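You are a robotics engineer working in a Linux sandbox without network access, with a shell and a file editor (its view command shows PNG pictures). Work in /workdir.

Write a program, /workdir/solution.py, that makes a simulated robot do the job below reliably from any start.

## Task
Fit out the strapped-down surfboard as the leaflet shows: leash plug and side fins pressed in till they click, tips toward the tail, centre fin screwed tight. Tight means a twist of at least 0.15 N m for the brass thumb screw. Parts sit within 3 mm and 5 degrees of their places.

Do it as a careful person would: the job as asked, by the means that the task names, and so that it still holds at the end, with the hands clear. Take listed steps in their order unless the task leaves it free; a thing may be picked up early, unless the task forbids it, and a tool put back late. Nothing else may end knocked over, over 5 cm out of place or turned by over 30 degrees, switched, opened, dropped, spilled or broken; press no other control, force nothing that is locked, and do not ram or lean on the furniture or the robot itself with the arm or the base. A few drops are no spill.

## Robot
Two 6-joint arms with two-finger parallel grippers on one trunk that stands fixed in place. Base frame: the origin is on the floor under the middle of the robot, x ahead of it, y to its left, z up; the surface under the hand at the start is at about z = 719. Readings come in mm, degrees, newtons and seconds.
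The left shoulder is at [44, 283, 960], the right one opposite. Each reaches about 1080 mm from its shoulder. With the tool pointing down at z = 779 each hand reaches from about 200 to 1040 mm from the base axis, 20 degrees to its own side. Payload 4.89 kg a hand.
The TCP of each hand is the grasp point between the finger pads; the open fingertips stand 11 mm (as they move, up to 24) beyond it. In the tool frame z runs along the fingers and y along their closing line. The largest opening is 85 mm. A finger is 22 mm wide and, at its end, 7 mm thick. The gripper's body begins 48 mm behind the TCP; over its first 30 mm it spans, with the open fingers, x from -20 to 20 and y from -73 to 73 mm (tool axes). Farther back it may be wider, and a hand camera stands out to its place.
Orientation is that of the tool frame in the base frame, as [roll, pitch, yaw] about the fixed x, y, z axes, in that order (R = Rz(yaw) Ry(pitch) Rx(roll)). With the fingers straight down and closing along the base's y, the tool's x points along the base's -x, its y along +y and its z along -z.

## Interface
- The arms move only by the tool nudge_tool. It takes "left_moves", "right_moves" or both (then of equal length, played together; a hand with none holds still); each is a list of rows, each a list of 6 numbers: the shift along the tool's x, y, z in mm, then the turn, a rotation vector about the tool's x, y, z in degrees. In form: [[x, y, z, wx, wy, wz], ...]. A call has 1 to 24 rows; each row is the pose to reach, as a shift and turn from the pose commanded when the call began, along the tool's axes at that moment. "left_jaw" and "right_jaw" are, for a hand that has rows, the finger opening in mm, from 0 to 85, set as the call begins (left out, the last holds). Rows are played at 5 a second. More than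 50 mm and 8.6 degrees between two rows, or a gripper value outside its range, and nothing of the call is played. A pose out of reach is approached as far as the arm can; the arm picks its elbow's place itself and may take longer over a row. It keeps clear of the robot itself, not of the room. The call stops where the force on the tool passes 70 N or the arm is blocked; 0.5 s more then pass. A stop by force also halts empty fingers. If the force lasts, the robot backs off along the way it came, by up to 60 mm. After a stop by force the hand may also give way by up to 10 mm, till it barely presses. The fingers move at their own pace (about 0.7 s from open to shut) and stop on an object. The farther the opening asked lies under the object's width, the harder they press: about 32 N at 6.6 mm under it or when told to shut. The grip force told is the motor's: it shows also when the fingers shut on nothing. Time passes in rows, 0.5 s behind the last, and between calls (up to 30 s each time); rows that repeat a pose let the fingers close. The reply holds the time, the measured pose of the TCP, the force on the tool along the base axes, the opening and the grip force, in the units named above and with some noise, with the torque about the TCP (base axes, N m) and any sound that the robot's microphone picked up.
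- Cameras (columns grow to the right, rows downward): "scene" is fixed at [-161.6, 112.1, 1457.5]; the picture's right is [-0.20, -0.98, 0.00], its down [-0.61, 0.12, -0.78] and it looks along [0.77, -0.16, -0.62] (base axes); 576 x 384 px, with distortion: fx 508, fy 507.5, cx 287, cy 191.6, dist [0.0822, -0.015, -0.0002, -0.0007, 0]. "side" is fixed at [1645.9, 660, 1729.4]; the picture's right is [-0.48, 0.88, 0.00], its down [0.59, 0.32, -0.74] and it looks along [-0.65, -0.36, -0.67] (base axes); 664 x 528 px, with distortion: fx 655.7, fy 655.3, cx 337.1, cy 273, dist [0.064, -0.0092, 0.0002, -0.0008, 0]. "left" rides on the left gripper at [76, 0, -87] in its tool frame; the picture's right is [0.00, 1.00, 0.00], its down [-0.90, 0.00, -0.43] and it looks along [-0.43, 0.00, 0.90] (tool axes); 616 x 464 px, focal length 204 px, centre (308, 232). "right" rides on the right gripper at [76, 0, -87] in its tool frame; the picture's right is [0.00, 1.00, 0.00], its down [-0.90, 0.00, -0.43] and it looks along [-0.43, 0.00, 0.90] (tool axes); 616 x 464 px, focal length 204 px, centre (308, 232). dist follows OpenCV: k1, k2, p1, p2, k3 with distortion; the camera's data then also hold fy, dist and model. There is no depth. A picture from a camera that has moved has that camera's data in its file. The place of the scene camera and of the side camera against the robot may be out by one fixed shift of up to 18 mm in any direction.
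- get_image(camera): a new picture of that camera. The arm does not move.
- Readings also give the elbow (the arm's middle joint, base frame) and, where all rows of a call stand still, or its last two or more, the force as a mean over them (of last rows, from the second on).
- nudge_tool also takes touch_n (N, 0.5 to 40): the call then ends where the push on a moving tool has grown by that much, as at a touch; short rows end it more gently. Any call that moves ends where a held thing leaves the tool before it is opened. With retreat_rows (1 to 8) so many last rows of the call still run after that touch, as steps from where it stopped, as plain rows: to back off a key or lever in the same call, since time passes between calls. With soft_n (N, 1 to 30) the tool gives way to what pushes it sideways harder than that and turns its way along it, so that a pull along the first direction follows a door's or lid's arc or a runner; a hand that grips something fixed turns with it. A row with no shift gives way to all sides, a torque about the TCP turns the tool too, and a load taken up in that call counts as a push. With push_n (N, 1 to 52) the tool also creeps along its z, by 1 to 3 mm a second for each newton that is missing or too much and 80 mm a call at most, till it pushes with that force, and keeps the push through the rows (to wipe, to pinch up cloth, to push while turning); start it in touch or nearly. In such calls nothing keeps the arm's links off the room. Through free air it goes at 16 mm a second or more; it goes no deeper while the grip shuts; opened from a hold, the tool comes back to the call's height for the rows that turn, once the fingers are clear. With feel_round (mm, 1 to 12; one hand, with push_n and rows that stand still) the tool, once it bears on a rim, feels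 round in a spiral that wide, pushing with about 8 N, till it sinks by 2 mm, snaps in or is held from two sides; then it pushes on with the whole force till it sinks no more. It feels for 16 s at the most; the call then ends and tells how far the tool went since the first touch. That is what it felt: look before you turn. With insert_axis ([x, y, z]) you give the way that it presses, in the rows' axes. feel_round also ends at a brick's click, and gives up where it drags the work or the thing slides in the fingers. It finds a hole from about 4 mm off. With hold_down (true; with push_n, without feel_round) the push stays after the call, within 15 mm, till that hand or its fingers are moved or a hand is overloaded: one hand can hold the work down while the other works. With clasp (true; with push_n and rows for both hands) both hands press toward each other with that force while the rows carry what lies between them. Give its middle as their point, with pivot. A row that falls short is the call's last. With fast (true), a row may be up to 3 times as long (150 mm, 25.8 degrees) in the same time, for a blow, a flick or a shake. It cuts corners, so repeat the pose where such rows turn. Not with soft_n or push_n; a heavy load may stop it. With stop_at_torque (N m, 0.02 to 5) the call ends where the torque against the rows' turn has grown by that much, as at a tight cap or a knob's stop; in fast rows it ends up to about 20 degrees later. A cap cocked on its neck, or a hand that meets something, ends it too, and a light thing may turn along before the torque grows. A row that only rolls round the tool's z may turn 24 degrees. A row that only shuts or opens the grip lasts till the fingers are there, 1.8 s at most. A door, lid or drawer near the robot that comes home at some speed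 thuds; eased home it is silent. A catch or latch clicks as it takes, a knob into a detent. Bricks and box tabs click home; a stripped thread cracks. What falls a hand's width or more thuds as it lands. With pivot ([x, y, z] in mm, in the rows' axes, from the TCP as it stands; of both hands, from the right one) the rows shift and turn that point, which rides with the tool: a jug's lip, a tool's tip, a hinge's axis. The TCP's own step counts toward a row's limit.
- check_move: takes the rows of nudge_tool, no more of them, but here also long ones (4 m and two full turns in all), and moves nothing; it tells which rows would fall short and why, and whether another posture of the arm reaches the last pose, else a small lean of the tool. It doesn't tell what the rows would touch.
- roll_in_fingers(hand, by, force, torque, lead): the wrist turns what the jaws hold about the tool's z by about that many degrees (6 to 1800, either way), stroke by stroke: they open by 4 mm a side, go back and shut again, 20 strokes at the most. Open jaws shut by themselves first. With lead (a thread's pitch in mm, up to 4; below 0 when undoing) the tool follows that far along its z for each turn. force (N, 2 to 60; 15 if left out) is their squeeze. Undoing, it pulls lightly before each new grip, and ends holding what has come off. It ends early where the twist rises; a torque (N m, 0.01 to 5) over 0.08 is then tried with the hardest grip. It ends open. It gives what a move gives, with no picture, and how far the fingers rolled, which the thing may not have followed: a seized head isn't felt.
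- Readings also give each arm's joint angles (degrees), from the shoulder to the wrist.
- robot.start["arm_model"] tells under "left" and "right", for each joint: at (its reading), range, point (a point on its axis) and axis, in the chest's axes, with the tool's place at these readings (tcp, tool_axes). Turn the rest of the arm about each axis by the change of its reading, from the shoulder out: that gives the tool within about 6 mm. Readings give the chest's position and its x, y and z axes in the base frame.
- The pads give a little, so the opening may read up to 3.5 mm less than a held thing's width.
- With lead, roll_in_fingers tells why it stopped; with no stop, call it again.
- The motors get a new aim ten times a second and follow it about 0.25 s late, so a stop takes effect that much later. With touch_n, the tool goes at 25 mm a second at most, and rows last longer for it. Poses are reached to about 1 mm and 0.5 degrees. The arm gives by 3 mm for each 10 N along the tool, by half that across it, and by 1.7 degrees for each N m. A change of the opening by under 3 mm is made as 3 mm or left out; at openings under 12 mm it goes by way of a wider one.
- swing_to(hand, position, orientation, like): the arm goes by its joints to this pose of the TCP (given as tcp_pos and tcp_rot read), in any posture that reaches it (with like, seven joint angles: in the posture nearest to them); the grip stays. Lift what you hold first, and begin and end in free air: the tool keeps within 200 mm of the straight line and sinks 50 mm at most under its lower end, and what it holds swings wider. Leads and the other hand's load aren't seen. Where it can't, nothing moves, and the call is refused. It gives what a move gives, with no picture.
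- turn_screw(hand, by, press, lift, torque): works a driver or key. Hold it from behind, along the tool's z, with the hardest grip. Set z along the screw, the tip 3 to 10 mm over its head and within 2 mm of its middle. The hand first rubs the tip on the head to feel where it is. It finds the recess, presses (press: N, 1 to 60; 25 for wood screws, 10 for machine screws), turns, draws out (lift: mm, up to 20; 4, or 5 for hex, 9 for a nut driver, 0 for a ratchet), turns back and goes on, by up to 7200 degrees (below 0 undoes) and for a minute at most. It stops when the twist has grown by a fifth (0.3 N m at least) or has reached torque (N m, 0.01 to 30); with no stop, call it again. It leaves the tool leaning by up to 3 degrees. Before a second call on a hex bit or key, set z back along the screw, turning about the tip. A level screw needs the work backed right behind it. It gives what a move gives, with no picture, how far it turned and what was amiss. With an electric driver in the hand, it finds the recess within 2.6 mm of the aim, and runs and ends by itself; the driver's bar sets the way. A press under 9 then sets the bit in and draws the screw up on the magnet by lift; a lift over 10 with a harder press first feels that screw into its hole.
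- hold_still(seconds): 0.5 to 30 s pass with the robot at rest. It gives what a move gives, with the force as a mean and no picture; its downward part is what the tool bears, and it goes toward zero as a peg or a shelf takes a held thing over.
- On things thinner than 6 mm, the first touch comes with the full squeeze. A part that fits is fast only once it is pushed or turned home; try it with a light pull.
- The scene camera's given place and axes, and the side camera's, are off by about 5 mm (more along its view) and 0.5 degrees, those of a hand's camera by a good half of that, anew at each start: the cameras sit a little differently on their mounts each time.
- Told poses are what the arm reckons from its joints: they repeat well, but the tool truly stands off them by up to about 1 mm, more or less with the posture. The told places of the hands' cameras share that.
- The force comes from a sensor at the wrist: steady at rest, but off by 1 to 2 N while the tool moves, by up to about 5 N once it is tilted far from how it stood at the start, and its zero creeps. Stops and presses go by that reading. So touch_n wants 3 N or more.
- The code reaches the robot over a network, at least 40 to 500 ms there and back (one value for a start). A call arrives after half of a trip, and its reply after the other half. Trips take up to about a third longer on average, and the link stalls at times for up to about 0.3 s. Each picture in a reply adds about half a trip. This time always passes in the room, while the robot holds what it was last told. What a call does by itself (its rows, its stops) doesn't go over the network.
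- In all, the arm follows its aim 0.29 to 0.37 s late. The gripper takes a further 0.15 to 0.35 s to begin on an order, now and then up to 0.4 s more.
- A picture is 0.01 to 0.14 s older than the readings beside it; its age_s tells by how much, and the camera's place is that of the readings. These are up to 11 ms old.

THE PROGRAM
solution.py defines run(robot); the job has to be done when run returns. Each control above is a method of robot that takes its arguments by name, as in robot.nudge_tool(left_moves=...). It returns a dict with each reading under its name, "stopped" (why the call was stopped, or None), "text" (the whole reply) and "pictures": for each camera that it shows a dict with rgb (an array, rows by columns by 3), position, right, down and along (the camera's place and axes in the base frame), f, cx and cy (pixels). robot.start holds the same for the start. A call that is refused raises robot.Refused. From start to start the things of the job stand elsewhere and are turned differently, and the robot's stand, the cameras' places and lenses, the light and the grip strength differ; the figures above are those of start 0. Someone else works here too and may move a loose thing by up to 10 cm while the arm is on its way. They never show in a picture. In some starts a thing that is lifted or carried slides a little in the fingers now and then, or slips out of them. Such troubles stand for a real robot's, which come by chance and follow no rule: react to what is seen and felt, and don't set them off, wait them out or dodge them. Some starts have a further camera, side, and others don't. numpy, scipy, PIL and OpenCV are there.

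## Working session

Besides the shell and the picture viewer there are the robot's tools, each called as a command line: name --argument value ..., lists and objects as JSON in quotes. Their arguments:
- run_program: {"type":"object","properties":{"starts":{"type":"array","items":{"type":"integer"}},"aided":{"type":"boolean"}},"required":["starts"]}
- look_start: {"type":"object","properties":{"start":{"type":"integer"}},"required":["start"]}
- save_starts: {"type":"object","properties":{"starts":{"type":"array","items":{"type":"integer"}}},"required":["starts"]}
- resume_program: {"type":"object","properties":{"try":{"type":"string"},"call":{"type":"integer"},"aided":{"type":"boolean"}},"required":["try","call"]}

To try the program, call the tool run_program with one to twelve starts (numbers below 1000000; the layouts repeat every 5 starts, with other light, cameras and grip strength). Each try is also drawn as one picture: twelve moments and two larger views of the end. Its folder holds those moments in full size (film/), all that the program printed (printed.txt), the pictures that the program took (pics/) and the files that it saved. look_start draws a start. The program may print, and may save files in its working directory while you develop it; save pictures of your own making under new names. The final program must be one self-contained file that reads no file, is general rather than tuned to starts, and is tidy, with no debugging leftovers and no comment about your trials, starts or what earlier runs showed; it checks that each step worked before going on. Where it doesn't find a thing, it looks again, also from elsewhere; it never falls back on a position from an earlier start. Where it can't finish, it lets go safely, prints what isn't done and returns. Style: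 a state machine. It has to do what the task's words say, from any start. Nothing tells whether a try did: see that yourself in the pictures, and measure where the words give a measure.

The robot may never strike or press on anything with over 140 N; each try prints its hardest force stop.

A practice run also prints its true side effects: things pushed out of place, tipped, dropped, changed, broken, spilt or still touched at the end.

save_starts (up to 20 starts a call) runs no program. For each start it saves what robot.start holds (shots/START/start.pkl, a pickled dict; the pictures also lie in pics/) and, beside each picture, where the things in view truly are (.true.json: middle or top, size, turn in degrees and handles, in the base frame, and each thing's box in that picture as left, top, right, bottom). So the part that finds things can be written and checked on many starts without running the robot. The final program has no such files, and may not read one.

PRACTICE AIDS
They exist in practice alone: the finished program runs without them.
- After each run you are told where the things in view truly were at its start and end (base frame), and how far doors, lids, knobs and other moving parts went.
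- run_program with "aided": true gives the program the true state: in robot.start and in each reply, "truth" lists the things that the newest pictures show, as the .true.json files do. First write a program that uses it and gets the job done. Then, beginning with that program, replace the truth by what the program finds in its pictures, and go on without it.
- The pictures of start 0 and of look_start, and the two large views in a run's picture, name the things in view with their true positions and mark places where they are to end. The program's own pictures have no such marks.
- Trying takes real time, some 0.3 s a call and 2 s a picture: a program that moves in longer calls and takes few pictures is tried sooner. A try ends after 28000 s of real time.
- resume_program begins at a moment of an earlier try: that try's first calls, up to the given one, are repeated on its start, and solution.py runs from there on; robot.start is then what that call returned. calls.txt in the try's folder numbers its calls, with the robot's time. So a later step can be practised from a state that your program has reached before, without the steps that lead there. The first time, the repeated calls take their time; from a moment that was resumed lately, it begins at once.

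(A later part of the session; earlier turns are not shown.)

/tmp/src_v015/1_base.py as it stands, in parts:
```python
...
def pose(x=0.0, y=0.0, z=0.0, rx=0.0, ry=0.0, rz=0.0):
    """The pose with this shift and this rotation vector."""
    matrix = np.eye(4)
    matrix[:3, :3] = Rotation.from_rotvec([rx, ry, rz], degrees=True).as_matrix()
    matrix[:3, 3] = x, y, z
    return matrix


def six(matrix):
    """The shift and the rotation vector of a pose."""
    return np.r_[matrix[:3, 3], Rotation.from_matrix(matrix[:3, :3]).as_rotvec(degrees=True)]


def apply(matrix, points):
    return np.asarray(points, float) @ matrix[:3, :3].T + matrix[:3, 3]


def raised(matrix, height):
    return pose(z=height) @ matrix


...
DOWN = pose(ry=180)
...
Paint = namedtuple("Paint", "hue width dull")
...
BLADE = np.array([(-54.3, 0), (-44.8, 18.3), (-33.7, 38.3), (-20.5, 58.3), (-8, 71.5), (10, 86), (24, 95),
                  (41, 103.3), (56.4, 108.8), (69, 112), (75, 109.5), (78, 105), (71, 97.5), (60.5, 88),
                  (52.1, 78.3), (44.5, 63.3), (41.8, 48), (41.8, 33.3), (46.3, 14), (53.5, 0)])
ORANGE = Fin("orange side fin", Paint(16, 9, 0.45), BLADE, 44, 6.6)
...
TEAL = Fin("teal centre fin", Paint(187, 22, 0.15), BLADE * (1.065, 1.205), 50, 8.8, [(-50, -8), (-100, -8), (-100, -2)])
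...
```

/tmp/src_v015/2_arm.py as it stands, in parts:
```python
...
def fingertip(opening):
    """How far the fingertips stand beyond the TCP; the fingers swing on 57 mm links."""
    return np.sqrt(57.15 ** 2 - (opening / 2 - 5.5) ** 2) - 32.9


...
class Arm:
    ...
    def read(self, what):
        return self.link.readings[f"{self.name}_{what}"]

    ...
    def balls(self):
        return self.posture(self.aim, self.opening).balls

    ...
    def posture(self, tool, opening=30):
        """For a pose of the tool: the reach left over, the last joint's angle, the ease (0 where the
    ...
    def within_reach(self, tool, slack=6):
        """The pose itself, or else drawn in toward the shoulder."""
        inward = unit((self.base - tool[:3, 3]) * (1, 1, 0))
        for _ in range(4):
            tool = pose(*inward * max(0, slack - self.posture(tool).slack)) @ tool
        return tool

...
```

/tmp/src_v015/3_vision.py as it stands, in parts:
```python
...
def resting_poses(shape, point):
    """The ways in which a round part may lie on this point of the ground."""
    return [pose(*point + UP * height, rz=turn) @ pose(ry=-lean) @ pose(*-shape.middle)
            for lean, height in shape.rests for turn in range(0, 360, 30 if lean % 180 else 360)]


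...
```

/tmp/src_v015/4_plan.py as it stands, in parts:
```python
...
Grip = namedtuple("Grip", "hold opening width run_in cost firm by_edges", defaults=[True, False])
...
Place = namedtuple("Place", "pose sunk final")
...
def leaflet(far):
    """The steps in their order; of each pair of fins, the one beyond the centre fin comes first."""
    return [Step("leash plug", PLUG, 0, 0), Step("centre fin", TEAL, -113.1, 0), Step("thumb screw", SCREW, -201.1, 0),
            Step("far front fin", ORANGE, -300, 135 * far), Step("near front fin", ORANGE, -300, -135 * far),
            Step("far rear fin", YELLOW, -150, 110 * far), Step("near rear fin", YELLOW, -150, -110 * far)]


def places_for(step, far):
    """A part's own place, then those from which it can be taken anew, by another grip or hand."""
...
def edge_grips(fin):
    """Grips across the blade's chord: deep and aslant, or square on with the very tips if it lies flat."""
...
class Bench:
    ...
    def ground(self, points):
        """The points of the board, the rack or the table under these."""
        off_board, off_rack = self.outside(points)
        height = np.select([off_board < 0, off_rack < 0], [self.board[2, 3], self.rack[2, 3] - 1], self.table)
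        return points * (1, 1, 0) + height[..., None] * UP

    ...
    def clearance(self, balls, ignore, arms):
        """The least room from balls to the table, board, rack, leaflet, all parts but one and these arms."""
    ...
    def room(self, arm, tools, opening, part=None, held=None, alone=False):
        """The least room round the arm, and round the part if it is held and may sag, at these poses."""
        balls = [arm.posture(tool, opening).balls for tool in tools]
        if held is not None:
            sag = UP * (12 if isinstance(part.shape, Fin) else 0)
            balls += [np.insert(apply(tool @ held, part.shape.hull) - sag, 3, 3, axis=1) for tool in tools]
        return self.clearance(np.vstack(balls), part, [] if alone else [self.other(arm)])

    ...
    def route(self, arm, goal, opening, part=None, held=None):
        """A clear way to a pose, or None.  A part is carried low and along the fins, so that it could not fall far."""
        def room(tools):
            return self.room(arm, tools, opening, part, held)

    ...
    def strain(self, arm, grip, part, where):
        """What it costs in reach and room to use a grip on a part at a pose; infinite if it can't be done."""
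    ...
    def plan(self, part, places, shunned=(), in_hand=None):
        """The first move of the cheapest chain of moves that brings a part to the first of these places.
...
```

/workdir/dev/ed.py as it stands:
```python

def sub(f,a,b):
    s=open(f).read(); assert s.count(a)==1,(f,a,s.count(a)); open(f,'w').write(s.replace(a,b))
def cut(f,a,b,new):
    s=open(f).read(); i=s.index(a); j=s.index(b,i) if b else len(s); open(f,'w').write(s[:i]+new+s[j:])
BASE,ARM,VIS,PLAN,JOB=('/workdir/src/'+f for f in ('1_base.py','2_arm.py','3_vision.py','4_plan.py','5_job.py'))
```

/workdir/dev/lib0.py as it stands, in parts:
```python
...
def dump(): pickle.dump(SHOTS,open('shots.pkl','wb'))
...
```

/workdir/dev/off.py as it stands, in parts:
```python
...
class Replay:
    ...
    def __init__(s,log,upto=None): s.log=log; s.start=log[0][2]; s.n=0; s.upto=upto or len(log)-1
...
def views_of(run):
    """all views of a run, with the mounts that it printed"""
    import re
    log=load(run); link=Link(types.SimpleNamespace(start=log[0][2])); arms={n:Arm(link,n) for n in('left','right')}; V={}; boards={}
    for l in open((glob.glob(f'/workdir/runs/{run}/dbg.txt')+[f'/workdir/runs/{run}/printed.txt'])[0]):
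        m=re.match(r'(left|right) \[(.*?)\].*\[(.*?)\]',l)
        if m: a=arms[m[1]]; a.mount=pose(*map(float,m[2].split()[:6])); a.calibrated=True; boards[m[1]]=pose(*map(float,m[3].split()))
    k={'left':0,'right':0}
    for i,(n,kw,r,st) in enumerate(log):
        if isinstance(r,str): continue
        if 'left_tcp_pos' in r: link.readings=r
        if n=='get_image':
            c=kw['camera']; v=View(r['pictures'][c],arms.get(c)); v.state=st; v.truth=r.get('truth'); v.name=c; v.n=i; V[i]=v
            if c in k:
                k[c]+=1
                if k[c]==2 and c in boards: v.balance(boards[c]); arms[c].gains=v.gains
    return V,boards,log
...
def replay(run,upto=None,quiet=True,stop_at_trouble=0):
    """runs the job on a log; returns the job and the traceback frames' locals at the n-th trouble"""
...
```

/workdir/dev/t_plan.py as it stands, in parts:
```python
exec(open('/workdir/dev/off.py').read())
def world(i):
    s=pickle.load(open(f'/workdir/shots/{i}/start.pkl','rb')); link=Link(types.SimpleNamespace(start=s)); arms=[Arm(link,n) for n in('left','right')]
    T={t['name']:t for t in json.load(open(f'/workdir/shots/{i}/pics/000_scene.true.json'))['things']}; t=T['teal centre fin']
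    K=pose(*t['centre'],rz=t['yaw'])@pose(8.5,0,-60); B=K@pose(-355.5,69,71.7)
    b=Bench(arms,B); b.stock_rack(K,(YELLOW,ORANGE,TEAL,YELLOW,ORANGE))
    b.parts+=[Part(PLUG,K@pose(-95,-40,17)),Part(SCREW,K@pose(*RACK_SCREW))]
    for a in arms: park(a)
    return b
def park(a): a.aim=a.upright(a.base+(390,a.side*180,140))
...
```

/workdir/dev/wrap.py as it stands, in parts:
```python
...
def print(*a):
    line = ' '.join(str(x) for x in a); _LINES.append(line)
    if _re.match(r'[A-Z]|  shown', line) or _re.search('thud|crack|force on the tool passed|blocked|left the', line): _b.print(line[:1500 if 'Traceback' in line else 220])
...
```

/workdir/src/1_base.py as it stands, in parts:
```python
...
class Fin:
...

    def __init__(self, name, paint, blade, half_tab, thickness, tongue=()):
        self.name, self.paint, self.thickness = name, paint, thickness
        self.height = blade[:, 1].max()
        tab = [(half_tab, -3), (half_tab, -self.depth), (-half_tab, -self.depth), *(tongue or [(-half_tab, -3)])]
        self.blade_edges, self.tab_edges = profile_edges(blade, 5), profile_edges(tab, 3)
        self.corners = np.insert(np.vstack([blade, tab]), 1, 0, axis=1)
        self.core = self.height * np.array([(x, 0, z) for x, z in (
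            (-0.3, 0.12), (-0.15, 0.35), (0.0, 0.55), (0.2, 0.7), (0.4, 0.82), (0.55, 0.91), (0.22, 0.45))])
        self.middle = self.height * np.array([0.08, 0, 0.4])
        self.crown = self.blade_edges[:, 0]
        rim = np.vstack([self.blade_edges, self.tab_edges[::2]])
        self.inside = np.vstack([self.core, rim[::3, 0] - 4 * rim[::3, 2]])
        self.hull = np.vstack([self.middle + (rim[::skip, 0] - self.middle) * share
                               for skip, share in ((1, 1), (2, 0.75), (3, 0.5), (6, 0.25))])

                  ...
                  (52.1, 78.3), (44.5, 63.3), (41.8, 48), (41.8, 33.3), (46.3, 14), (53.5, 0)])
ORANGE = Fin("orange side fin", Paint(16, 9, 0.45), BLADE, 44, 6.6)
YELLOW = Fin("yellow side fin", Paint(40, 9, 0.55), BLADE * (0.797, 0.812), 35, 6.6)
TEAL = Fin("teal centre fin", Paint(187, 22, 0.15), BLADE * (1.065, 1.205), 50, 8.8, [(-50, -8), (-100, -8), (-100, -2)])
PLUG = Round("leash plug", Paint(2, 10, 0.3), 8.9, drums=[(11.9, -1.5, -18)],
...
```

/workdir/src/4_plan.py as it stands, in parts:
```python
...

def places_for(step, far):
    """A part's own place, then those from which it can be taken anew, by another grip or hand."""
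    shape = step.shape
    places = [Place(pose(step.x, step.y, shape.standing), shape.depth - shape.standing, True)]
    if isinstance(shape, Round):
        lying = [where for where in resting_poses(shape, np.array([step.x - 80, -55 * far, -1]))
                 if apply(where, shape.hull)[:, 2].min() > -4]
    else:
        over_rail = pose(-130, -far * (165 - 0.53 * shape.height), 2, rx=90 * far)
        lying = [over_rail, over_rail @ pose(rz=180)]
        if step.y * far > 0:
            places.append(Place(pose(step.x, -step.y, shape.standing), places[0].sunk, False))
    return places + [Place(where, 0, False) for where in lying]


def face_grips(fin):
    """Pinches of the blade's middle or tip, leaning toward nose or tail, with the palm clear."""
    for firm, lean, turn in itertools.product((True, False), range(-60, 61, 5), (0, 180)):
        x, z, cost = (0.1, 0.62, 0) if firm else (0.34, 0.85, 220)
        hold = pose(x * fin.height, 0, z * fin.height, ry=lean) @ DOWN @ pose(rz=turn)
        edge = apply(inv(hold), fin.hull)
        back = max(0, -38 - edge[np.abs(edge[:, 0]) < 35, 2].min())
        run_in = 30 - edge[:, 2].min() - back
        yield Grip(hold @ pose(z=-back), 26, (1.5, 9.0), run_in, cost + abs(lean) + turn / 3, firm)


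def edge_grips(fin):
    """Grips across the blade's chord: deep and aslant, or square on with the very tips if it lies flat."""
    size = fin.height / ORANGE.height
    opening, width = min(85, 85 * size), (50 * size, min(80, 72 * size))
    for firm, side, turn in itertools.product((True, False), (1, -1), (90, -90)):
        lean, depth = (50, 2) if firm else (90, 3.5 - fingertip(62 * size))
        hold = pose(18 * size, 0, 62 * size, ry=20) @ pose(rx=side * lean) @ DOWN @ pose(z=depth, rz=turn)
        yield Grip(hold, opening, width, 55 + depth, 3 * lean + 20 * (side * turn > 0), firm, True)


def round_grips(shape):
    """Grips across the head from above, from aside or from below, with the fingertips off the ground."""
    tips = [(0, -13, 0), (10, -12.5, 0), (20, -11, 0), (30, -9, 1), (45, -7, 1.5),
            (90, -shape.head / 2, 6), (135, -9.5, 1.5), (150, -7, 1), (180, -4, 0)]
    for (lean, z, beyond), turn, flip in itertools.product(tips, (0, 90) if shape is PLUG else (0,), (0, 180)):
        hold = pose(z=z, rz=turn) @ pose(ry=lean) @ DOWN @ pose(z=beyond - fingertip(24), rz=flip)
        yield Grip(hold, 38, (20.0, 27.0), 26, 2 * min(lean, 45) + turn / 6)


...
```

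```bash
cd /workdir && grep -n -v "^   \|^  spots\|^    fit\|^  fin pose" runs/015_start31/dbg.txt | tail -50 | cut -c1-220; grep -n "CHOOSE\|SEARCH\|CARRY\|GRASP\|ENTER" runs/015_start16/dbg.txt | head
```

```text
266:== #356 t=1090 choose
267:CHOOSE: no hand can bring the yellow side fin to its place
268:== #356 t=1090 recover
269:== #357 t=1096 search
276:  found yellow side fin 0.84 206 [ 140. -107.  -80.] E[560.5 132.2 726.2] y-131.8 t79.7 f715.1 T[560 134 718] y-132 t91 f714
283:Found yellow side fin 0.72 177 [ 141. -108.  -88.] E[559.  132.4 718.3] y-130.6 t92.6 f716.5 T[560 134 718] y-132 t91 f714
284:== #383 t=1166 choose
285:CHOOSE: no hand can bring the yellow side fin to its place
286:== #383 t=1166 recover
287:== #384 t=1172 search
294:  found yellow side fin 0.83 204 [ 141. -107.  -81.] E[560.4 132.1 725.1] y-131.5 t81.5 f716.2 T[560 134 718] y-132 t91 f714
301:Found yellow side fin 0.73 180 [ 141. -108.  -87.] E[559.1 132.5 718.5] y-130.5 t92.5 f716.8 T[560 134 718] y-132 t91 f714
302:== #410 t=1242 choose
303:CHOOSE: no hand can bring the yellow side fin to its place
304:== #410 t=1242 recover
305:== #411 t=1247 search
312:  found yellow side fin 0.83 204 [ 140. -107.  -81.] E[560.5 132.1 725.5] y-131.4 t81.7 f717.2 T[560 134 718] y-132 t91 f714
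319:Found yellow side fin 0.71 174 [ 141. -108.  -88.] E[558.9 132.4 718.2] y-130.7 t92.9 f716.3 T[560 134 718] y-132 t91 f714
320:== #437 t=1318 choose
321:CHOOSE: no hand can bring the yellow side fin to its place
322:== #437 t=1318 recover
323:== #438 t=1323 search
330:  found yellow side fin 0.83 205 [ 140. -107.  -81.] E[560.5 132.2 725.1] y-131.6 t80.9 f715.4 T[560 134 718] y-132 t91 f714
337:Found yellow side fin 0.72 177 [ 141. -108.  -88.] E[559.  132.6 718.2] y-130.6 t92.6 f716.4 T[560 134 718] y-132 t91 f714
338:== #464 t=1394 choose
339:CHOOSE: no hand can bring the yellow side fin to its place
340:== #464 t=1394 recover
341:== #465 t=1399 search
348:  found yellow side fin 0.0 0 [  12. -245.  -63.] E[513.  313.1 745. ] y-126.8 t36.5 f682.0 T[560 134 718] y-132 t91 f714
355:  found yellow side fin 0.25 61 [129. -74. -75.] E[597.9 127.  730.3] y83.5 t139.4 f690.5 T[560 134 718] y-132 t91 f714
362:  found yellow side fin 0.0 0 [363. -18. -35.] E[ 519.3 -104.4  771.9] y-122.4 t0.0 f719.3 T[560 134 718] y-132 t91 f714
369:  found yellow side fin 0.89 220 [ 141. -108.  -85.] E[559.1 132.2 721.4] y-131.2 t90.9 f720.7 T[560 134 718] y-132 t91 f714
376:Found yellow side fin 0.71 175 [ 141. -108.  -88.] E[559.3 132.5 718.3] y-130.1 t92.3 f716.9 T[560 134 718] y-132 t91 f714
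377:== #530 t=1578 choose
378:CHOOSE: no hand can bring the yellow side fin to its place
379:== #530 t=1578 recover
380:== #531 t=1583 search
387:  found yellow side fin 0.72 177 [ 141. -108.  -82.] E[559.2 132.5 724.1] y-130.4 t88.2 f721.6 T[560 134 718] y-132 t91 f714
394:Found yellow side fin 0.77 189 [ 141. -108.  -88.] E[559.1 132.5 718.1] y-130.2 t92.4 f716.6 T[560 134 718] y-132 t91 f714
395:== #557 t=1653 choose
396:CHOOSE: no hand can bring the yellow side fin to its place
397:== #557 t=1653 recover
398:== #558 t=1659 search
405:  found yellow side fin 0.72 178 [ 141. -108.  -80.] E[559.1 132.4 726.2] y-130.6 t85.3 f721.7 T[560 134 718] y-132 t91 f714
412:Found yellow side fin 0.7 171 [ 141. -108.  -88.] E[559.1 132.6 718. ] y-130.7 t92.6 f716.0 T[560 134 718] y-132 t91 f714
413:== #584 t=1729 choose
414:CHOOSE: no hand can bring the yellow side fin to its place
415:== #584 t=1729 give_up
416:== #584 t=1729 finish
417:Not done: near rear fin
104:CARRY: the part slipped out of the left hand
122:CHOOSE: no hand can bring the orange side fin to its place
140:CHOOSE: no hand can bring the orange side fin to its place
158:CHOOSE: no hand can bring the orange side fin to its place
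176:CHOOSE: no hand can bring the orange side fin to its place
194:CHOOSE: no hand can bring the orange side fin to its place
212:CHOOSE: no hand can bring the orange side fin to its place
230:CHOOSE: no hand can bring the orange side fin to its place
248:CHOOSE: no hand can bring the orange side fin to its place
266:CHOOSE: no hand can bring the orange side fin to its place
```

```bash
cd /workdir && cat > /tmp/d1.py <<'E'
exec(open('/workdir/dev/off.py').read())
for run,k in (('015_start31',None),('015_start16',None)):
    lines=[l for l in open(f'/workdir/runs/{run}/dbg.txt') if l[:4].isupper() and ':' in l[:14]]
    k=1+[l.startswith('CHOOSE') for l in lines].index(True)
    job,fr=replay(run,stop_at_trouble=k)
    pickle.dump((job.bench.board,job.bench.rack,[(p.shape.name,p.pose,p.slot,p.fitted) for p in job.bench.parts]),open(f'/tmp/{run}.pkl','wb'))
    b,part=job.bench,job.part
    print(run,job.todo[0].name,six(inv(b.board)@part.pose),'lowest',apply(part.pose,part.shape.hull)[:,2].min()-b.ground(part.pose[:3,3])[2], apply(part.pose,part.shape.hull)[:,2].max()-b.ground(part.pose[:3,3])[2])
    places=places_for(job.todo[0],b.far_side)
    for arm in b.arms:
        for g in edge_grips(part.shape):
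            row=[]
            for where in [part.pose]+[b.board@p.pose for p in places]:
                tool=where@g.hold
                tools=[tool, tool @ pose(z=-g.run_in / 2), tool @ pose(z=-g.run_in), raised(tool, 26)]
                if tool[2,2]>0.1: row.append('up'); continue
                P=[arm.posture(t) for t in tools]
                row.append('s%.0f e%.1f r%.1f'%(min(p.slack for p in P),min(p.ease for p in P),b.room(arm,tools,g.opening,part,alone=True)))
            print(arm.name,g.firm,row)
E
python3 /tmp/d1.py
```

```text
015_start31 near rear fin [138.84 -70.67 -85.84  91.34  -6.54  -6.83] lowest 2.203904151961183 5.425887565508447
left True ['up', 's441 e3.9 r22.5', 'up', 's413 e3.6 r-15.2']
left True ['up', 's441 e5.4 r22.5', 'up', 's413 e3.6 r-15.2']
left True ['s483 e-0.4 r-13.8', 's49 e-0.5 r-17.5', 's482 e1.5 r-6.2', 'up']
left True ['s483 e3.2 r-13.8', 's49 e4.8 r-17.5', 's482 e3.8 r-6.2', 'up']
left False ['up', 's357 e0.2 r-29.8', 'up', 's309 e10.9 r5.5']
left False ['up', 's357 e0.2 r-29.8', 'up', 's309 e5.5 r5.5']
left False ['s375 e-0.4 r7.0', 's-95 e1.2 r-46.6', 's323 e1.3 r5.9', 'up']
left False ['s375 e10.6 r7.0', 's-95 e5.7 r-46.6', 's323 e11.6 r5.9', 'up']
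right True ['up', 's-43 e2.2 r22.5', 'up', 's-174 e3.9 r-15.2']
right True ['up', 's-43 e2.2 r22.5', 'up', 's-174 e3.9 r-15.2']
right True ['s220 e3.7 r-13.8', 's-96 e1.8 r-17.5', 's-20 e4.2 r-6.2', 'up']
right True ['s220 e3.7 r-13.8', 's-96 e1.8 r-17.5', 's-20 e4.2 r-6.2', 'up']
right False ['up', 's-213 e-0.9 r-29.7', 'up', 's-108 e7.4 r5.5']
right False ['up', 's-213 e-0.9 r-29.7', 'up', 's-108 e9.0 r5.5']
right False ['s189 e5.1 r7.0', 's-273 e0.6 r-85.5', 's-79 e5.0 r5.9', 'up']
right False ['s189 e11.3 r7.0', 's-273 e0.6 r-85.5', 's-79 e11.4 r5.9', 'up']
015_start16 far front fin [-282.48  149.15    3.12  -91.34   -2.1     1.84] lowest 0.6353830542846026 3.5740081203775844
left True ['s-245 e2.8 r-1.5', 's146 e3.4 r34.8', 's371 e4.1 r34.8', 'up', 's411 e3.6 r-10.8']
left True ['s-245 e5.9 r-1.5', 's146 e7.0 r34.8', 's371 e4.1 r34.8', 'up', 's411 e3.6 r-10.8']
left True ['up', 's-229 e-0.4 r24.2', 's25 e0.3 r34.8', 's485 e1.5 r-1.8', 'up']
left True ['up', 's-229 e4.6 r24.2', 's25 e3.6 r34.8', 's485 e3.6 r-1.8', 'up']
left False ['s-87 e4.3 r9.4', 's87 e1.2 r-76.2', 's267 e-0.5 r-18.1', 'up', 's308 e10.8 r9.1']
left False ['s-87 e11.5 r9.4', 's87 e1.8 r-76.2', 's267 e-0.5 r-18.1', 'up', 's308 e5.6 r9.1']
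left False ['up', 's-377 e1.2 r21.2', 's-130 e1.2 r-34.7', 's325 e1.3 r9.1', 'up']
left False ['up', 's-377 e5.6 r21.2', 's-130 e4.1 r1.7', 's325 e11.6 r9.1', 'up']
right True ['s-345 e3.8 r-41.3', 's-215 e3.1 r-18.6', 's-191 e2.1 r34.8', 'up', 's-178 e3.9 r-10.8']
right True ['s-345 e3.8 r-41.3', 's-215 e3.1 r-18.6', 's-191 e2.1 r34.8', 'up', 's-178 e3.9 r-10.8']
right True ['up', 's-339 e2.1 r-13.9', 's-224 e1.7 r34.8', 's-17 e4.2 r-1.8', 'up']
right True ['up', 's-339 e2.1 r-13.9', 's-224 e1.7 r34.8', 's-17 e4.2 r-1.8', 'up']
right False ['s-318 e7.1 r9.4', 's-355 e-0.7 r-76.1', 's-349 e-0.9 r21.2', 'up', 's-112 e7.4 r9.1']
right False ['s-318 e9.3 r9.4', 's-355 e-0.7 r-76.1', 's-349 e-0.9 r21.2', 'up', 's-112 e9.0 r9.1']
right False ['up', 's-515 e1.2 r-76.9', 's-401 e0.2 r-47.1', 's-76 e5.0 r9.1', 'up']
right False ['up', 's-515 e1.3 r-76.9', 's-401 e0.2 r-47.1', 's-76 e11.4 r9.1', 'up']
```

View /workdir/start0/pics/000_side.png

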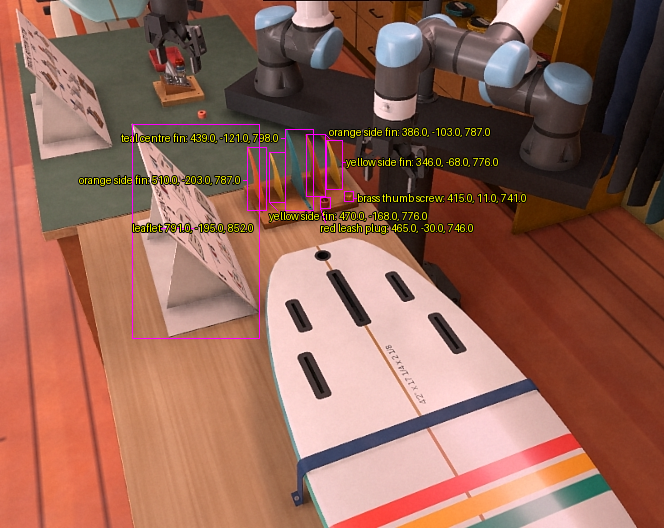

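```bash
cd /workdir && ls runs/015_start31 runs/015_start31/film runs/015_start16/film; sed -n 85,125p runs/015_start16/dbg.txt | cut -c1-200
```

```text
runs/015_start16/film:
00_0s.png
01_39s.png
02_67s.png
03_117s.png
04_174s.png
05_227s.png
06_365s.png
07_523s.png
08_730s.png
09_1010s.png
10_1124s.png
11_1304s.png

runs/015_start31:
calls.txt
dbg.txt
film
film.png
log.pkl
pics
printed.txt
solution.py

runs/015_start31/film:
00_0s.png
01_48s.png
02_108s.png
03_171s.png
04_240s.png
05_341s.png
06_574s.png
07_803s.png
08_1116s.png
09_1306s.png
10_1537s.png
11_1739s.png
  board near [ 0.03  0.19 -0.25  0.    0.   -0.09] 0.99 101
  sits thumb screw [ 0.05  0.    4.97  0.    0.   -0.  ] 0.89 55 left [-77.22  -0.26 116.33] T[833 367 813] y-87 t0 f798
   roll 720.0 None 36.64845516348521 [-0.01 -0.11 -0.17]
   roll 720.0 None 35.948455163485164 [ 0.11 -0.07 -0.3 ]
   roll 720.0 None 34.948455163485164 [ 0.84  0.17 -0.22]
      #123 roll_in_fingers ['stopped: the twist at the wrist rose to the torque asked for']
   roll 1.0 the twist at the wrist rose to the torque asked for 35.448455163485164 [ 0.37  0.   -0.51]
== #124 t=492 inspect
  board near [ 0.48 -0.16  0.21  0.    0.   -0.06] 0.75 89
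  sits thumb screw [-0.08  0.03  0.2   0.    0.    0.  ] 0.89 62 left [  38.72 -187.65  129.37] T[833 367 809] y-94 t0 f793
== #126 t=495 choose
== #126 t=495 choose
far front fin left cost 235 slot -53 grip [21.19  0.   90.86  0.   25.    0.  ] True to [-300.   135.     1.2    0.     0.    -0. ] True
== #126 t=495 locate
  located [-0.07  0.25 -0.22  0.    0.   -0.19] 0.9 144
== #129 t=505 grasp
  shut 4.4 35.8 [-0.29 -0.31  0.34] [ 0.21  0.02 -0.4  -0.09  0.   -0.03]
== #132 t=514 carry
      #134 nudge_tool ['stopped in row 8 (left hand): the held thing left the tool; the commanded pose is now the measured one']
CARRY: the part slipped out of the left hand
== #134 t=525 recover
== #137 t=534 search
  fin pose 0.46 [ 720.18  412.64  877.61 -114.58  -97.4    92.19]
  fin pose 0.46 [1004.52  355.76  802.25  -52.98   85.88  -97.59]
  fin pose 0.46 [ 721.38  419.41  891.64  105.74   71.87 -101.3 ]
    fit 0.97 289 paint 0.44 [-282.06  149.11    2.84  -90.19   -1.09    2.7 ] 90
    fit 0.5 6 paint 0.0 [ 352.16 -128.42  -69.04   -0.55    1.34    4.  ] 1
    fit 0.0 0 paint 0.74 [-180.12 -120.19   71.67  -23.82  118.82  -39.97] 117
  found orange side fin 0.97 289 [-275.  194.    3.] E[1038.9  322.8  808.4] y-119.5 t90.2 f807.1 T[1039  325  808] y-119 t91 f803
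  fin pose 0.56 [1001.03  357.11  807.6   -51.29   88.9   -90.13]
  fin pose 0.31 [1021.82  327.37  806.93  -94.54   -0.6     4.26]
  fin pose 0.3 [1021.69  315.06  809.45  -91.08  -19.97    4.62]
    fit 0.85 253 paint 0.55 [-282.48  149.15    3.12  -91.34   -2.1     1.84] 91
    fit 0.82 245 paint 0.55 [-282.46  148.96    3.28  -91.39   -2.05    2.11] 91
    fit 0.54 15 paint 0.39 [-327.96  151.7   -40.08   14.9    43.19    7.11] 46
Found orange side fin 0.85 253 [-275.  194.    2.] E[1039.1  323.2  807.9] y-119.4 t91.4 f806.6 T[1039  325  808] y-119 t91 f803
== #159 t=602 choose
CHOOSE: no hand can bring the orange side fin to its place
== #159 t=602 recover
== #160 t=608 search
  fin pose 0.51 [1002.4   357.78  809.16  -49.9    90.63  -89.97]
```

```bash
cd /workdir && cat > /tmp/e.py <<'E'
exec(open('/workdir/dev/ed.py').read())
sub(BASE,'''    def __init__(self, name, paint, blade, half_tab, thickness, tongue=()):
        self.name, self.paint, self.thickness = name, paint, thickness
''','''    def __init__(self, name, paint, scale, half_tab, thickness, tongue=()):
        self.name, self.paint, self.scale, self.thickness = name, paint, scale, thickness
        blade = BLADE * scale
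''')
sub(BASE,'''        self.corners = np.insert(np.vstack([blade, tab]), 1, 0, axis=1)
''','''        self.corners = np.insert(np.vstack([blade, tab]), 1, 0, axis=1)
        self.tab_middle = (tab[0][0] + tab[-1][0]) / 2
''')
sub(BASE,'Paint(16, 9, 0.45), BLADE, 44','Paint(16, 9, 0.45), (1, 1), 44')
sub(BASE,'BLADE * (0.797, 0.812)','(0.797, 0.812)')
sub(BASE,'BLADE * (1.065, 1.205)','(1.065, 1.205)')
cut(PLAN,'def places_for','def face_grips','''def places_for(step, far):
    """A part's own place, then those from which it can be taken anew, by another grip or hand."""
    shape = step.shape
    stood = [pose(step.x, step.y, shape.standing)]
    if isinstance(shape, Round):
        lying = [where for where in resting_poses(shape, np.array([step.x - 80, -55 * far, -1]))
                 if apply(where, shape.hull)[:, 2].min() > -4]
    else:
        if step.y * far > 0:
            stood.append(pose(step.x, -step.y, shape.standing))
        stood += [where @ pose(2 * shape.tab_middle, z=7 * (shape is TEAL), rz=180) for where in stood]
        lying = [pose(-290, -20 * far, 2, rz=turn) @ pose(rx=side) @ pose(*-shape.middle)
                 for turn in range(0, 360, 90) for side in (90, -90)]
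    return ([Place(where, shape.depth - where[2, 3], where is stood[0]) for where in stood]
            + [Place(where, 0, False) for where in lying])


''')
cut(PLAN,'def edge_grips','def round_grips','''def edge_grips(fin):
    """Grips across the blade's chord from either side: a deep one, and some with the fingertips for a fin that lies."""
    length, height = fin.scale
    chord = pose(18 * length, 0, 62 * height, ry=20)
    opening, width = min(85, 85 * length), (45 * length, 72 * length)
    for side, turn in itertools.product((1, -1), (90, -90)):
        cost = 150 + 20 * (side * turn > 0)
        yield Grip(chord @ pose(rx=side * 50) @ DOWN @ pose(z=2, rz=turn), opening, width, 57, cost, True, True)
        for lean in (30, 40, 50, 70, 90, 110, 130, 145):
            corner = pose(0, side * 11 * np.sign(90 - lean), fingertip(56 * length))
            hold = chord @ pose(y=side * 3.8, rx=side * lean) @ DOWN @ inv(corner) @ pose(rz=turn)
            yield Grip(hold, opening, width, 50, cost + 150 + abs(lean - 70), False, True)


''')
E
python3 /tmp/e.py
cat > dev/t_cover.py <<'E'
exec(open('/workdir/dev/t_plan.py').read().split("if __name__")[0])
from multiprocessing import Pool
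def chain2(b,step,part):
    places=places_for(step,b.far_side); out=[]
    for k in range(5):
        for a in b.arms: park(a)
        for allowed in (places[:1],places):
            move=b.plan(part,allowed)
            if move.cost<np.inf: break
        else: return out+['NOPLAN']
        c,arm,g,part.pose,place=move
        if not b.route(arm,part.pose@g.hold@pose(z=-g.run_in),85): return out+['NOROUTE0']
        arm.aim=arm.within_reach(raised(part.pose@g.hold,26),1)
        if not b.route(arm,arm.within_reach(raised(b.board@place.pose@g.hold,40+place.sunk),2),np.mean(g.width),part,inv(g.hold)): return out+['NOROUTE1']
        part.pose=b.board@place.pose
        out.append('%s%d%s'%(arm.name[0],g.cost,'' if place.final else '>s' if place.sunk else '>g'))
        if place.final and g.firm: return out
    return out+['LOOP']
def scene(seed):
    r=np.random.default_rng(seed); i=seed%5; b=world(i); steps=leaflet(b.far_side); k=r.choice([1,3,4,5,6])
    for s in steps[:k]:
        p=[p for p in b.parts if p.shape is s.shape and not p.fitted][0]; p.fitted=True; p.slot=None; p.pose=b.board@pose(s.x,s.y,s.shape.seated)
    s=steps[k]; p=[p for p in b.parts if p.shape is s.shape and not p.fitted][0]; p.slot=None
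    while True:
        x=r.uniform(s.x,200); y=np.interp(x,(s.x,100,350),(s.y,s.y*r.uniform(0.5,1),-69))+r.normal(0,15)
        yaw=r.normal(0,12) if r.random()<0.6 else r.uniform(-180,180); side=r.choice((-90,90))
        w=b.board@pose(x,y,0,rz=yaw)@pose(rx=side)@pose(z=15)
        g=b.ground(apply(w,p.shape.hull))[:,2]; z=b.ground(apply(w,p.shape.middle))[2]
        if g.max()>z: continue
        p.pose=raised(w,z-w[2,3]+3.3)
        if b.clearance(np.insert(apply(p.pose,p.shape.hull),3,2,axis=1),p,[])>0: break
    return b,s,p,(i,s.name,round(x),round(y),round(yaw),int(side))
def one(seed):
    b,s,p,d=scene(seed); t=time.time(); o=chain2(b,s,p)
    return seed,d,o,round(time.time()-t)
if __name__=='__main__':
    R=Pool().map(one,range(int(sys.argv[1])),1)
    for r in R:
        if r[2][-1][0] in 'NL' or len(sys.argv)>2: print(r)
    import collections; print(collections.Counter(r[2][-1] if r[2][-1][0] in 'NL' else len(r[2]) for r in R))
E
cat > /tmp/c.py <<'E'
exec(open('/workdir/dev/off.py').read())
for g in edge_grips(ORANGE):
    c=apply(g.hold,[(x,y,fingertip(56)) for x in (-11,11) for y in (28,)]); print(g.cost,c.round(1).tolist(),g.hold[:3,2].round(2))
E
python3 /tmp/c.py | head -12; nproc; OMP_NUM_THREADS=1 OPENBLAS_NUM_THREADS=1 timeout 550 python3 dev/t_cover.py 40 v
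```

```text
170 [[36.7, 9.5, 31.4], [42.4, 23.6, 47.3]] [-0.22  0.77 -0.6 ]
360 [[40.5, -15.3, 42.1], [44.3, 3.8, 52.4]] [-0.3   0.5  -0.81]
350 [[39.5, -13.1, 39.1], [44.3, 3.8, 52.4]] [-0.26  0.64 -0.72]
340 [[38.5, -10.3, 36.6], [44.3, 3.8, 52.4]] [-0.22  0.77 -0.6 ]
320 [[37.2, -3.7, 33.0], [44.3, 3.8, 52.4]] [-0.12  0.94 -0.32]
340 [[40.5, 3.8, 42.1], [48.1, 3.8, 62.8]] [ 0.  1. -0.]
360 [[44.3, 3.8, 52.4], [51.4, -3.7, 71.8]] [0.12 0.94 0.32]
380 [[44.3, 3.8, 52.4], [50.1, -10.3, 68.3]] [0.22 0.77 0.6 ]
395 [[44.3, 3.8, 52.4], [48.6, -14.2, 64.3]] [0.28 0.57 0.77]
150 [[-10.2, 23.6, 66.4], [-15.9, 9.5, 50.6]] [-0.22  0.77 -0.6 ]
340 [[-8.3, 3.8, 71.6], [-12.1, -15.3, 61.2]] [-0.3   0.5  -0.81]
330 [[-8.3, 3.8, 71.6], [-13.1, -13.1, 58.3]] [-0.26  0.64 -0.72]
2
(0, (0, 'near rear fin', -56, -89, 149, 90), ['NOROUTE1'], 6)
(1, (1, 'near front fin', 114, -88, 0, 90), ['l340', 'l0'], 5)
(2, (2, 'near rear fin', -46, -142, 82, -90), ['r300', 'l0'], 4)
(3, (3, 'near rear fin', 1, -112, -78, 90), ['r300>s', 'l0'], 7)
(4, (4, 'far rear fin', 131, 24, 3, -90), ['l300>s', 'l0'], 6)
(5, (0, 'far rear fin', 133, 70, 1, 90), ['l340>s', 'l0'], 10)
(6, (1, 'near front fin', -128, -119, -61, 90), ['l285', 'l0'], 4)
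(7, (2, 'near rear fin', 164, -104, -12, 90), ['l300>s', 'l0'], 9)
(8, (3, 'far rear fin', 3, 103, 9, 90), ['r340>s', 'r240', 'r30'], 9)
(9, (4, 'near front fin', 130, -128, -24, 90), ['l300>g', 'l340', 'l0'], 16)
(10, (0, 'far rear fin', -77, 111, 2, 90), ['l340>g', 'l320>s', 'l0'], 12)
(11, (1, 'centre fin', -91, 11, -47, -90), ['l300', 'l0'], 3)
(12, (2, 'far rear fin', 181, 33, -14, -90), ['NOPLAN'], 2)
(13, (3, 'near rear fin', 149, -93, 5, 90), ['l300>s', 'l0'], 8)
(14, (4, 'centre fin', 176, -21, -13, 90), ['l340>s', 'l0'], 9)
(15, (0, 'near rear fin', 136, -87, -6, 90), ['l340>s', 'l0'], 10)
(16, (1, 'near front fin', -222, -134, 59, 90), ['l340', 'l0'], 3)
(17, (2, 'far rear fin', 152, 25, 22, -90), ['r360>g', 'l300>s', 'r45'], 10)
(18, (3, 'near rear fin', 101, -87, 23, -90), ['NOPLAN'], 2)
(19, (4, 'near front fin', 90, -95, 154, 90), ['NOPLAN'], 1)
(20, (0, 'near rear fin', -115, -125, -1, -90), ['l340>g', 'l300', 'l0'], 12)
(21, (1, 'far front fin', -88, 100, -109, 90), ['l300>g', 'l320>s', 'l25'], 7)
(22, (2, 'far rear fin', -80, 87, -19, -90), ['NOPLAN'], 2)
(23, (3, 'centre fin', 88, -35, 127, 90), ['r300>s', 'r5'], 6)
(24, (4, 'far front fin', 171, 20, -165, -90), ['l340', 'l10'], 5)
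(25, (0, 'near front fin', -300, -169, 11, -90), ['l300>g', 'l320', 'l0'], 7)
(26, (1, 'near rear fin', 147, -70, 5, -90), ['l300', 'l0'], 4)
(27, (2, 'centre fin', -110, -7, -35, 90), ['NOPLAN'], 2)
(28, (3, 'far rear fin', 160, 50, 11, 90), ['r300>s', 'r240', 'r30'], 9)
(29, (4, 'near rear fin', 194, -89, -9, 90), ['NOPLAN'], 1)
(30, (0, 'centre fin', -40, -8, -14, 90), ['l360', 'l0'], 3)
(31, (1, 'near front fin', -266, -148, -166, 90), ['l300>g', 'l340', 'l0'], 6)
(32, (2, 'near rear fin', 188, -115, -7, 90), ['l300>s', 'l0'], 9)
(33, (3, 'near rear fin', 115, -56, -13, 90), ['l300>s', 'l0'], 9)
(34, (4, 'centre fin', 160, -9, -2, -90), ['l300', 'l0'], 5)
(35, (0, 'centre fin', 69, 14, -122, -90), ['l300', 'l0'], 6)
(36, (1, 'far front fin', -58, 107, 48, 90), ['l320>s', 'l25'], 8)
(37, (2, 'centre fin', 194, -17, -18, 90), ['NOPLAN'], 2)
(38, (3, 'far front fin', -234, 124, -56, -90), ['NOPLAN'], 2)
(39, (4, 'near rear fin', -97, -110, 95, -90), ['l300', 'l0'], 4)
Counter({2: 22, 3: 9, 'NOPLAN': 8, 'NOROUTE1': 1})
```

```bash
cd /workdir && cat > dev/t_why.py <<'E'
exec(open('/workdir/dev/t_cover.py').read().split("if __name__=='__main__'")[0])
def who(b,balls,part):
    rs=[b.clearance(x[None],part,[]) for x in balls]; i=int(np.argmin(rs)); return '%.0f b%d%s'%(rs[i],i%(len(balls)//4),apply(inv(b.board),balls[i,:3]).round().astype(int))
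for seed in map(int,sys.argv[1:]):
    b,s,p,d=scene(seed); print(seed,d)
    places=places_for(s,b.far_side)
    for arm in b.arms:
        for g in edge_grips(p.shape):
            tool=p.pose@g.hold
            if tool[2,2]>0.1 or g.firm: continue
            tools=[tool, tool @ pose(z=-g.run_in / 2), tool @ pose(z=-g.run_in), raised(tool, 26)]
            P=[arm.posture(t,g.opening) for t in tools]
            sl,e=min(q.slack for q in P),min(q.ease for q in P)
            r=b.room(arm,tools,g.opening,p,alone=True)
            if sl<-40 or r<-25: continue
            print('  ',arm.name,g.cost,'lean %.0f'%np.degrees(np.arccos(-g.hold[2,2]/0.94)),'s%.0f e%.1f'%(sl,e),who(b,np.vstack([q.balls for q in P]),p),''.join('.x'[int(b.strain(arm,g,p,b.board@q.pose)<np.inf)] for q in places))
E
python3 dev/t_why.py 12 18 19 22 27 29 37 38
```

```text
12 (2, 'far rear fin', 181, 33, -14, -90)
   right 320 lean 70 s19 e2.6 -23 b20[252 190  -1] .x.........x
   right 340 lean 90 s92 e3.1 0 b0[245  69 -64] ............
   right 360 lean 110 s144 e3.3 1 b0[246  70 -62] ............
   right 380 lean 130 s177 e3.2 -2 b0[240  62 -63] .......x....
   right 395 lean 145 s177 e2.7 -2 b0[236  56 -67] .......x....
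   right 300 lean 70 s19 e9.1 -0 b4[245  68 -62] .x.........x
   right 320 lean 90 s92 e11.6 0 b4[245  69 -64] ............
   right 340 lean 110 s144 e8.7 1 b4[246  70 -62] ............
   right 360 lean 130 s177 e5.5 -2 b4[240  62 -63] .......x....
   right 375 lean 145 s177 e3.4 -4 b19[135 -20 -77] ............
18 (3, 'near rear fin', 101, -87, 23, -90)
   left 360 lean 110 s-10 e1.8 -19 b6[ 31 -37 -24] ...x.x...x
   left 380 lean 130 s36 e1.6 -19 b7[ 31 -74 -15] ...x.x....
   left 395 lean 145 s45 e1.2 -17 b6[ 33 -73 -43] ..........
   left 340 lean 110 s-10 e9.6 -19 b2[ 31 -37 -24] ...x.x...x
   left 360 lean 130 s36 e7.4 -19 b3[ 31 -74 -15] .....x....
   left 375 lean 145 s45 e6.0 -17 b2[ 33 -73 -43] ..........
   right 340 lean 50 s-9 e-0.1 -25 b7[ 25  25 -15] x........x
   right 320 lean 70 s97 e0.2 -20 b6[ 30 -12 -24] x........x
   right 340 lean 90 s197 e0.4 -19 b6[ 31 -24 -23] ..........
   right 360 lean 110 s270 e0.4 -19 b6[ 31 -37 -24] .....x....
   right 380 lean 130 s319 e0.4 -19 b7[ 31 -74 -15] ...x.x....
   right 395 lean 145 s327 e0.2 -17 b6[ 33 -73 -43] .....x....
   right 320 lean 50 s-9 e10.3 -25 b3[ 25  25 -15] x........x
   right 300 lean 70 s97 e10.8 -20 b2[ 30 -12 -24] x........x
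   right 320 lean 90 s197 e11.6 -19 b2[ 31 -24 -23] ..........
   right 340 lean 110 s270 e10.6 -19 b2[ 31 -37 -24] .....x....
   right 360 lean 130 s319 e9.4 -19 b3[ 31 -74 -15] .....x....
   right 375 lean 145 s327 e8.5 -17 b2[ 33 -73 -43] ..........
19 (4, 'near front fin', 90, -95, 154, 90)
   left 320 lean 50 s64 e9.4 -2 b2[ 48  22 -34] .xx.x...x.
   left 300 lean 70 s174 e10.3 -4 b2[ 46   1 -26] ..x.x.x.x.
   left 320 lean 90 s278 e11.6 -5 b2[ 45 -11 -26] ..x.x.x.x.
   left 340 lean 110 s357 e9.9 -7 b2[ 43 -32  -2] ..x.x.x.x.
   left 360 lean 130 s414 e7.1 -11 b3[ 39 -75   2] ....x.x.x.
   left 375 lean 145 s423 e6.1 -12 b2[ 38 -79 -30] ..........
   left 340 lean 50 s64 e0.4 -2 b6[ 48  22 -34] xxx.....x.
   left 320 lean 70 s174 e0.9 -4 b6[ 46   1 -26] ..x.x.x.x.
   left 340 lean 90 s278 e1.2 -5 b6[ 45 -11 -26] ..x.x.x.x.
   left 360 lean 110 s357 e1.4 -7 b6[ 43 -32  -2] ..x.x.x.x.
   left 380 lean 130 s414 e1.3 -11 b7[ 39 -75   2] ....x.x.x.
   left 395 lean 145 s423 e1.0 -12 b6[ 38 -79 -30] ....x.x...
   right 320 lean 50 s85 e4.7 -20 b31[282 221 196] ..........
   right 300 lean 70 s123 e7.8 -4 b2[ 46   1 -26] ..........
   right 320 lean 90 s148 e10.2 -5 b2[ 45 -11 -26] ..........
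   right 340 lean 110 s161 e7.5 -7 b2[ 43 -32  -2] ..........
   right 360 lean 130 s161 e3.6 -11 b3[ 39 -75   2] ..........
   right 375 lean 145 s153 e1.4 -12 b2[ 38 -79 -30] ..........
   right 340 lean 50 s85 e4.2 -20 b31[282 221 196] ..........
   right 320 lean 70 s123 e5.4 -4 b6[ 46   1 -26] ..........
   right 340 lean 90 s148 e6.2 -5 b6[ 45 -11 -26] ..........
   right 360 lean 110 s161 e6.7 -7 b6[ 43 -32  -2] ..........
   right 380 lean 130 s161 e3.6 -11 b7[ 39 -75   2] ..........
   right 395 lean 145 s153 e1.4 -12 b6[ 38 -79 -30] ..........
22 (2, 'far rear fin', -80, 87, -19, -90)
   left 380 lean 130 s1 e1.6 7 b8[-19 116  11] .....x.x...x
   left 360 lean 130 s1 e7.4 -12 b20[-129    6   87] .......x...x
   right 360 lean 110 s-28 e5.4 8 b8[-16 119  12] ............
   right 380 lean 130 s-3 e4.1 -0 b30[-42 -32 179] .......x....
   right 395 lean 145 s5 e1.8 -24 b31[-16 -25 118] .......x....
   right 340 lean 110 s-28 e7.8 8 b14[-16 119  12] ............
   right 360 lean 130 s-3 e4.1 -12 b20[-129    6   87] .......x....
   right 375 lean 145 s5 e1.8 -24 b31[-16 -25 118] ............
27 (2, 'centre fin', -110, -7, -35, 90)
   left 340 lean 30 s292 e-0.5 7 b8[-103 -114   11] .x........
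   left 330 lean 40 s284 e-0.4 8 b8[-103 -112   12] .x......x.
   left 320 lean 50 s264 e-0.4 10 b10[-192  -86   14] .xx.....x.
   left 300 lean 70 s192 e-0.3 11 b8[-101 -104   15] .xx.x...x.
   left 320 lean 90 s106 e-0.3 11 b8[-102 -110   15] ..x.x.x.x.
   left 340 lean 110 s2 e-0.4 11 b12[-100 -102   15] ....x.x.x.
   left 360 lean 30 s292 e10.3 7 b12[-193  -90   11] ..........
   left 350 lean 40 s284 e10.5 8 b12[-193  -88   12] ..x.....x.
   left 340 lean 50 s264 e10.8 10 b14[-102 -109   14] ..x.....x.
   left 320 lean 70 s192 e11.2 11 b12[-191  -81   15] .xx.x...x.
   left 340 lean 90 s106 e11.6 11 b8[-189  -73   15] ..x.x.x.x.
   left 360 lean 110 s2 e11.3 11 b8[-190  -78   15] ....x.x.x.
   right 340 lean 30 s163 e1.9 7 b8[-103 -114   11] .x........
   right 330 lean 40 s166 e3.2 8 b8[-103 -112   12] .x..x.....
   right 320 lean 50 s157 e4.1 10 b10[-192  -86   14] .x........
   right 300 lean 70 s121 e4.2 11 b8[-101 -104   15] .xx.......
   right 320 lean 90 s72 e3.9 11 b8[-102 -110   15] ..........
   right 340 lean 110 s11 e3.3 11 b12[-100 -102   15] ..........
   right 360 lean 30 s163 e1.9 7 b12[-193  -90   11] .x........
   right 350 lean 40 s166 e3.2 8 b12[-193  -88   12] .xx.x.....
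   right 340 lean 50 s157 e4.8 10 b14[-102 -109   14] .xx.......
   right 320 lean 70 s121 e8.2 11 b12[-191  -81   15] ..x.......
   right 340 lean 90 s72 e11.6 11 b8[-189  -73   15] ..........
   right 360 lean 110 s11 e8.7 11 b8[-190  -78   15] ..........
29 (4, 'near rear fin', 194, -89, -9, 90)
   left 340 lean 30 s521 e-0.5 -15 b29[ 246 -434  -54] ........x.
   left 330 lean 40 s537 e-0.5 -4 b0[ 241 -161  -65] ........x.
   left 320 lean 50 s538 e-0.5 -2 b0[ 240 -157  -63] .x..x...x.
   left 300 lean 70 s492 e-0.5 -0 b0[ 238 -147  -62] ..x.x.x.x.
   left 320 lean 90 s415 e-0.5 -2 b0[ 238 -148  -64] ..x.x.x.x.
   left 340 lean 110 s311 e-0.6 -0 b0[ 238 -149  -62] ..x.x.x.x.
   left 360 lean 130 s202 e-0.6 -2 b0[ 236 -139  -63] ....x.....
   left 375 lean 145 s129 e-0.7 -4 b18[194 -18 -77] ..........
   left 360 lean 30 s521 e1.4 -16 b18[ 202 -294  -88] ..........
   left 350 lean 40 s537 e0.6 -4 b4[ 241 -161  -65] ........x.
   left 340 lean 50 s538 e0.9 -2 b4[ 240 -157  -63] .x......x.
   left 320 lean 70 s492 e4.4 -0 b4[ 238 -147  -62] ....x.x.x.
   left 340 lean 90 s415 e8.8 -2 b4[ 238 -148  -64] ..x.x.x.x.
   left 360 lean 110 s311 e11.4 -0 b4[ 238 -149  -62] ..x.x.x.x.
   left 380 lean 130 s202 e11.3 -2 b4[ 236 -139  -63] ....x...x.
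   left 395 lean 145 s129 e11.3 -0 b4[ 235 -132  -67] ....x.....
   right 340 lean 30 s280 e0.9 -6 b0[ 241 -166  -68] ..........
   right 330 lean 40 s290 e2.2 -4 b0[ 241 -161  -65] ..........
   right 320 lean 50 s294 e3.8 -2 b0[ 240 -157  -63] ..........
   right 300 lean 70 s288 e5.8 -0 b0[ 238 -147  -62] ..........
   right 320 lean 90 s264 e5.3 -2 b0[ 238 -148  -64] ..........
   right 340 lean 110 s225 e4.4 -0 b0[ 238 -149  -62] ..........
   right 360 lean 130 s171 e3.2 -2 b0[ 236 -139  -63] ..........
   right 375 lean 145 s123 e2.1 -4 b18[194 -18 -77] ..........
   right 360 lean 30 s280 e0.9 -16 b18[ 202 -294  -88] ..........
   right 350 lean 40 s290 e2.2 -4 b4[ 241 -161  -65] ..........
   right 340 lean 50 s294 e3.8 -2 b4[ 240 -157  -63] ..........
   right 320 lean 70 s288 e7.6 -0 b4[ 238 -147  -62] ..........
   right 340 lean 90 s264 e11.1 -2 b4[ 238 -148  -64] ..........
   right 360 lean 110 s225 e8.1 -0 b4[ 238 -149  -62] ..........
   right 380 lean 130 s171 e5.5 -2 b4[ 236 -139  -63] ..........
   right 395 lean 145 s123 e4.2 -0 b4[ 235 -132  -67] ..........
37 (2, 'centre fin', 194, -17, -18, 90)
   left 340 lean 30 s69 e1.6 -9 b2[ 250 -156  -49] .x........
   left 330 lean 40 s74 e2.1 -0 b0[ 235 -122  -63] .x......x.
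   left 320 lean 50 s68 e2.4 1 b0[ 234 -117  -61] .xx.....x.
   left 300 lean 70 s29 e2.6 3 b0[ 234 -106  -59] .xx.x...x.
   left 320 lean 90 s-29 e2.5 1 b0[ 234 -106  -61] ..x.x.x.x.
   left 360 lean 30 s69 e4.1 -17 b18[ 167 -243  -90] ..........
   left 350 lean 40 s74 e5.1 -0 b4[ 235 -122  -63] ..x.....x.
   left 340 lean 50 s68 e6.4 1 b4[ 234 -117  -61] ..x.....x.
   left 320 lean 70 s29 e9.1 3 b4[ 234 -106  -59] .xx.x...x.
   left 340 lean 90 s-29 e11.6 1 b4[ 234 -106  -61] ..x.x.x.x.
   right 340 lean 30 s402 e-0.3 -16 b29[ 205 -388  -55] .x........
   right 330 lean 40 s409 e-0.2 -0 b0[ 235 -122  -63] .x..x.....
   right 320 lean 50 s402 e-0.1 1 b0[ 234 -117  -61] .x........
   right 300 lean 70 s352 e-0.1 3 b0[ 234 -106  -59] .xx.......
   right 320 lean 90 s277 e-0.1 1 b0[ 234 -106  -61] ..........
   right 340 lean 110 s176 e-0.3 3 b0[ 234 -106  -59] ..........
   right 360 lean 130 s69 e-0.4 1 b0[234 -95 -61] ......x...
   right 375 lean 145 s-3 e-0.5 -6 b18[202  26 -78] ..........
   right 360 lean 30 s402 e7.1 -17 b18[ 167 -243  -90] .x........
   right 350 lean 40 s409 e7.2 -0 b4[ 235 -122  -63] .xx.x.....
   right 340 lean 50 s402 e7.9 1 b4[ 234 -117  -61] .xx.......
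   right 320 lean 70 s352 e10.9 3 b4[ 234 -106  -59] ..x.......
   right 340 lean 90 s277 e11.6 1 b4[ 234 -106  -61] ..........
   right 360 lean 110 s176 e11.2 3 b4[ 234 -106  -59] ..........
   right 380 lean 130 s69 e10.9 1 b4[234 -95 -61] ..........
   right 395 lean 145 s-3 e10.7 1 b4[233 -88 -65] ..........
38 (3, 'far front fin', -234, 124, -56, -90)
```

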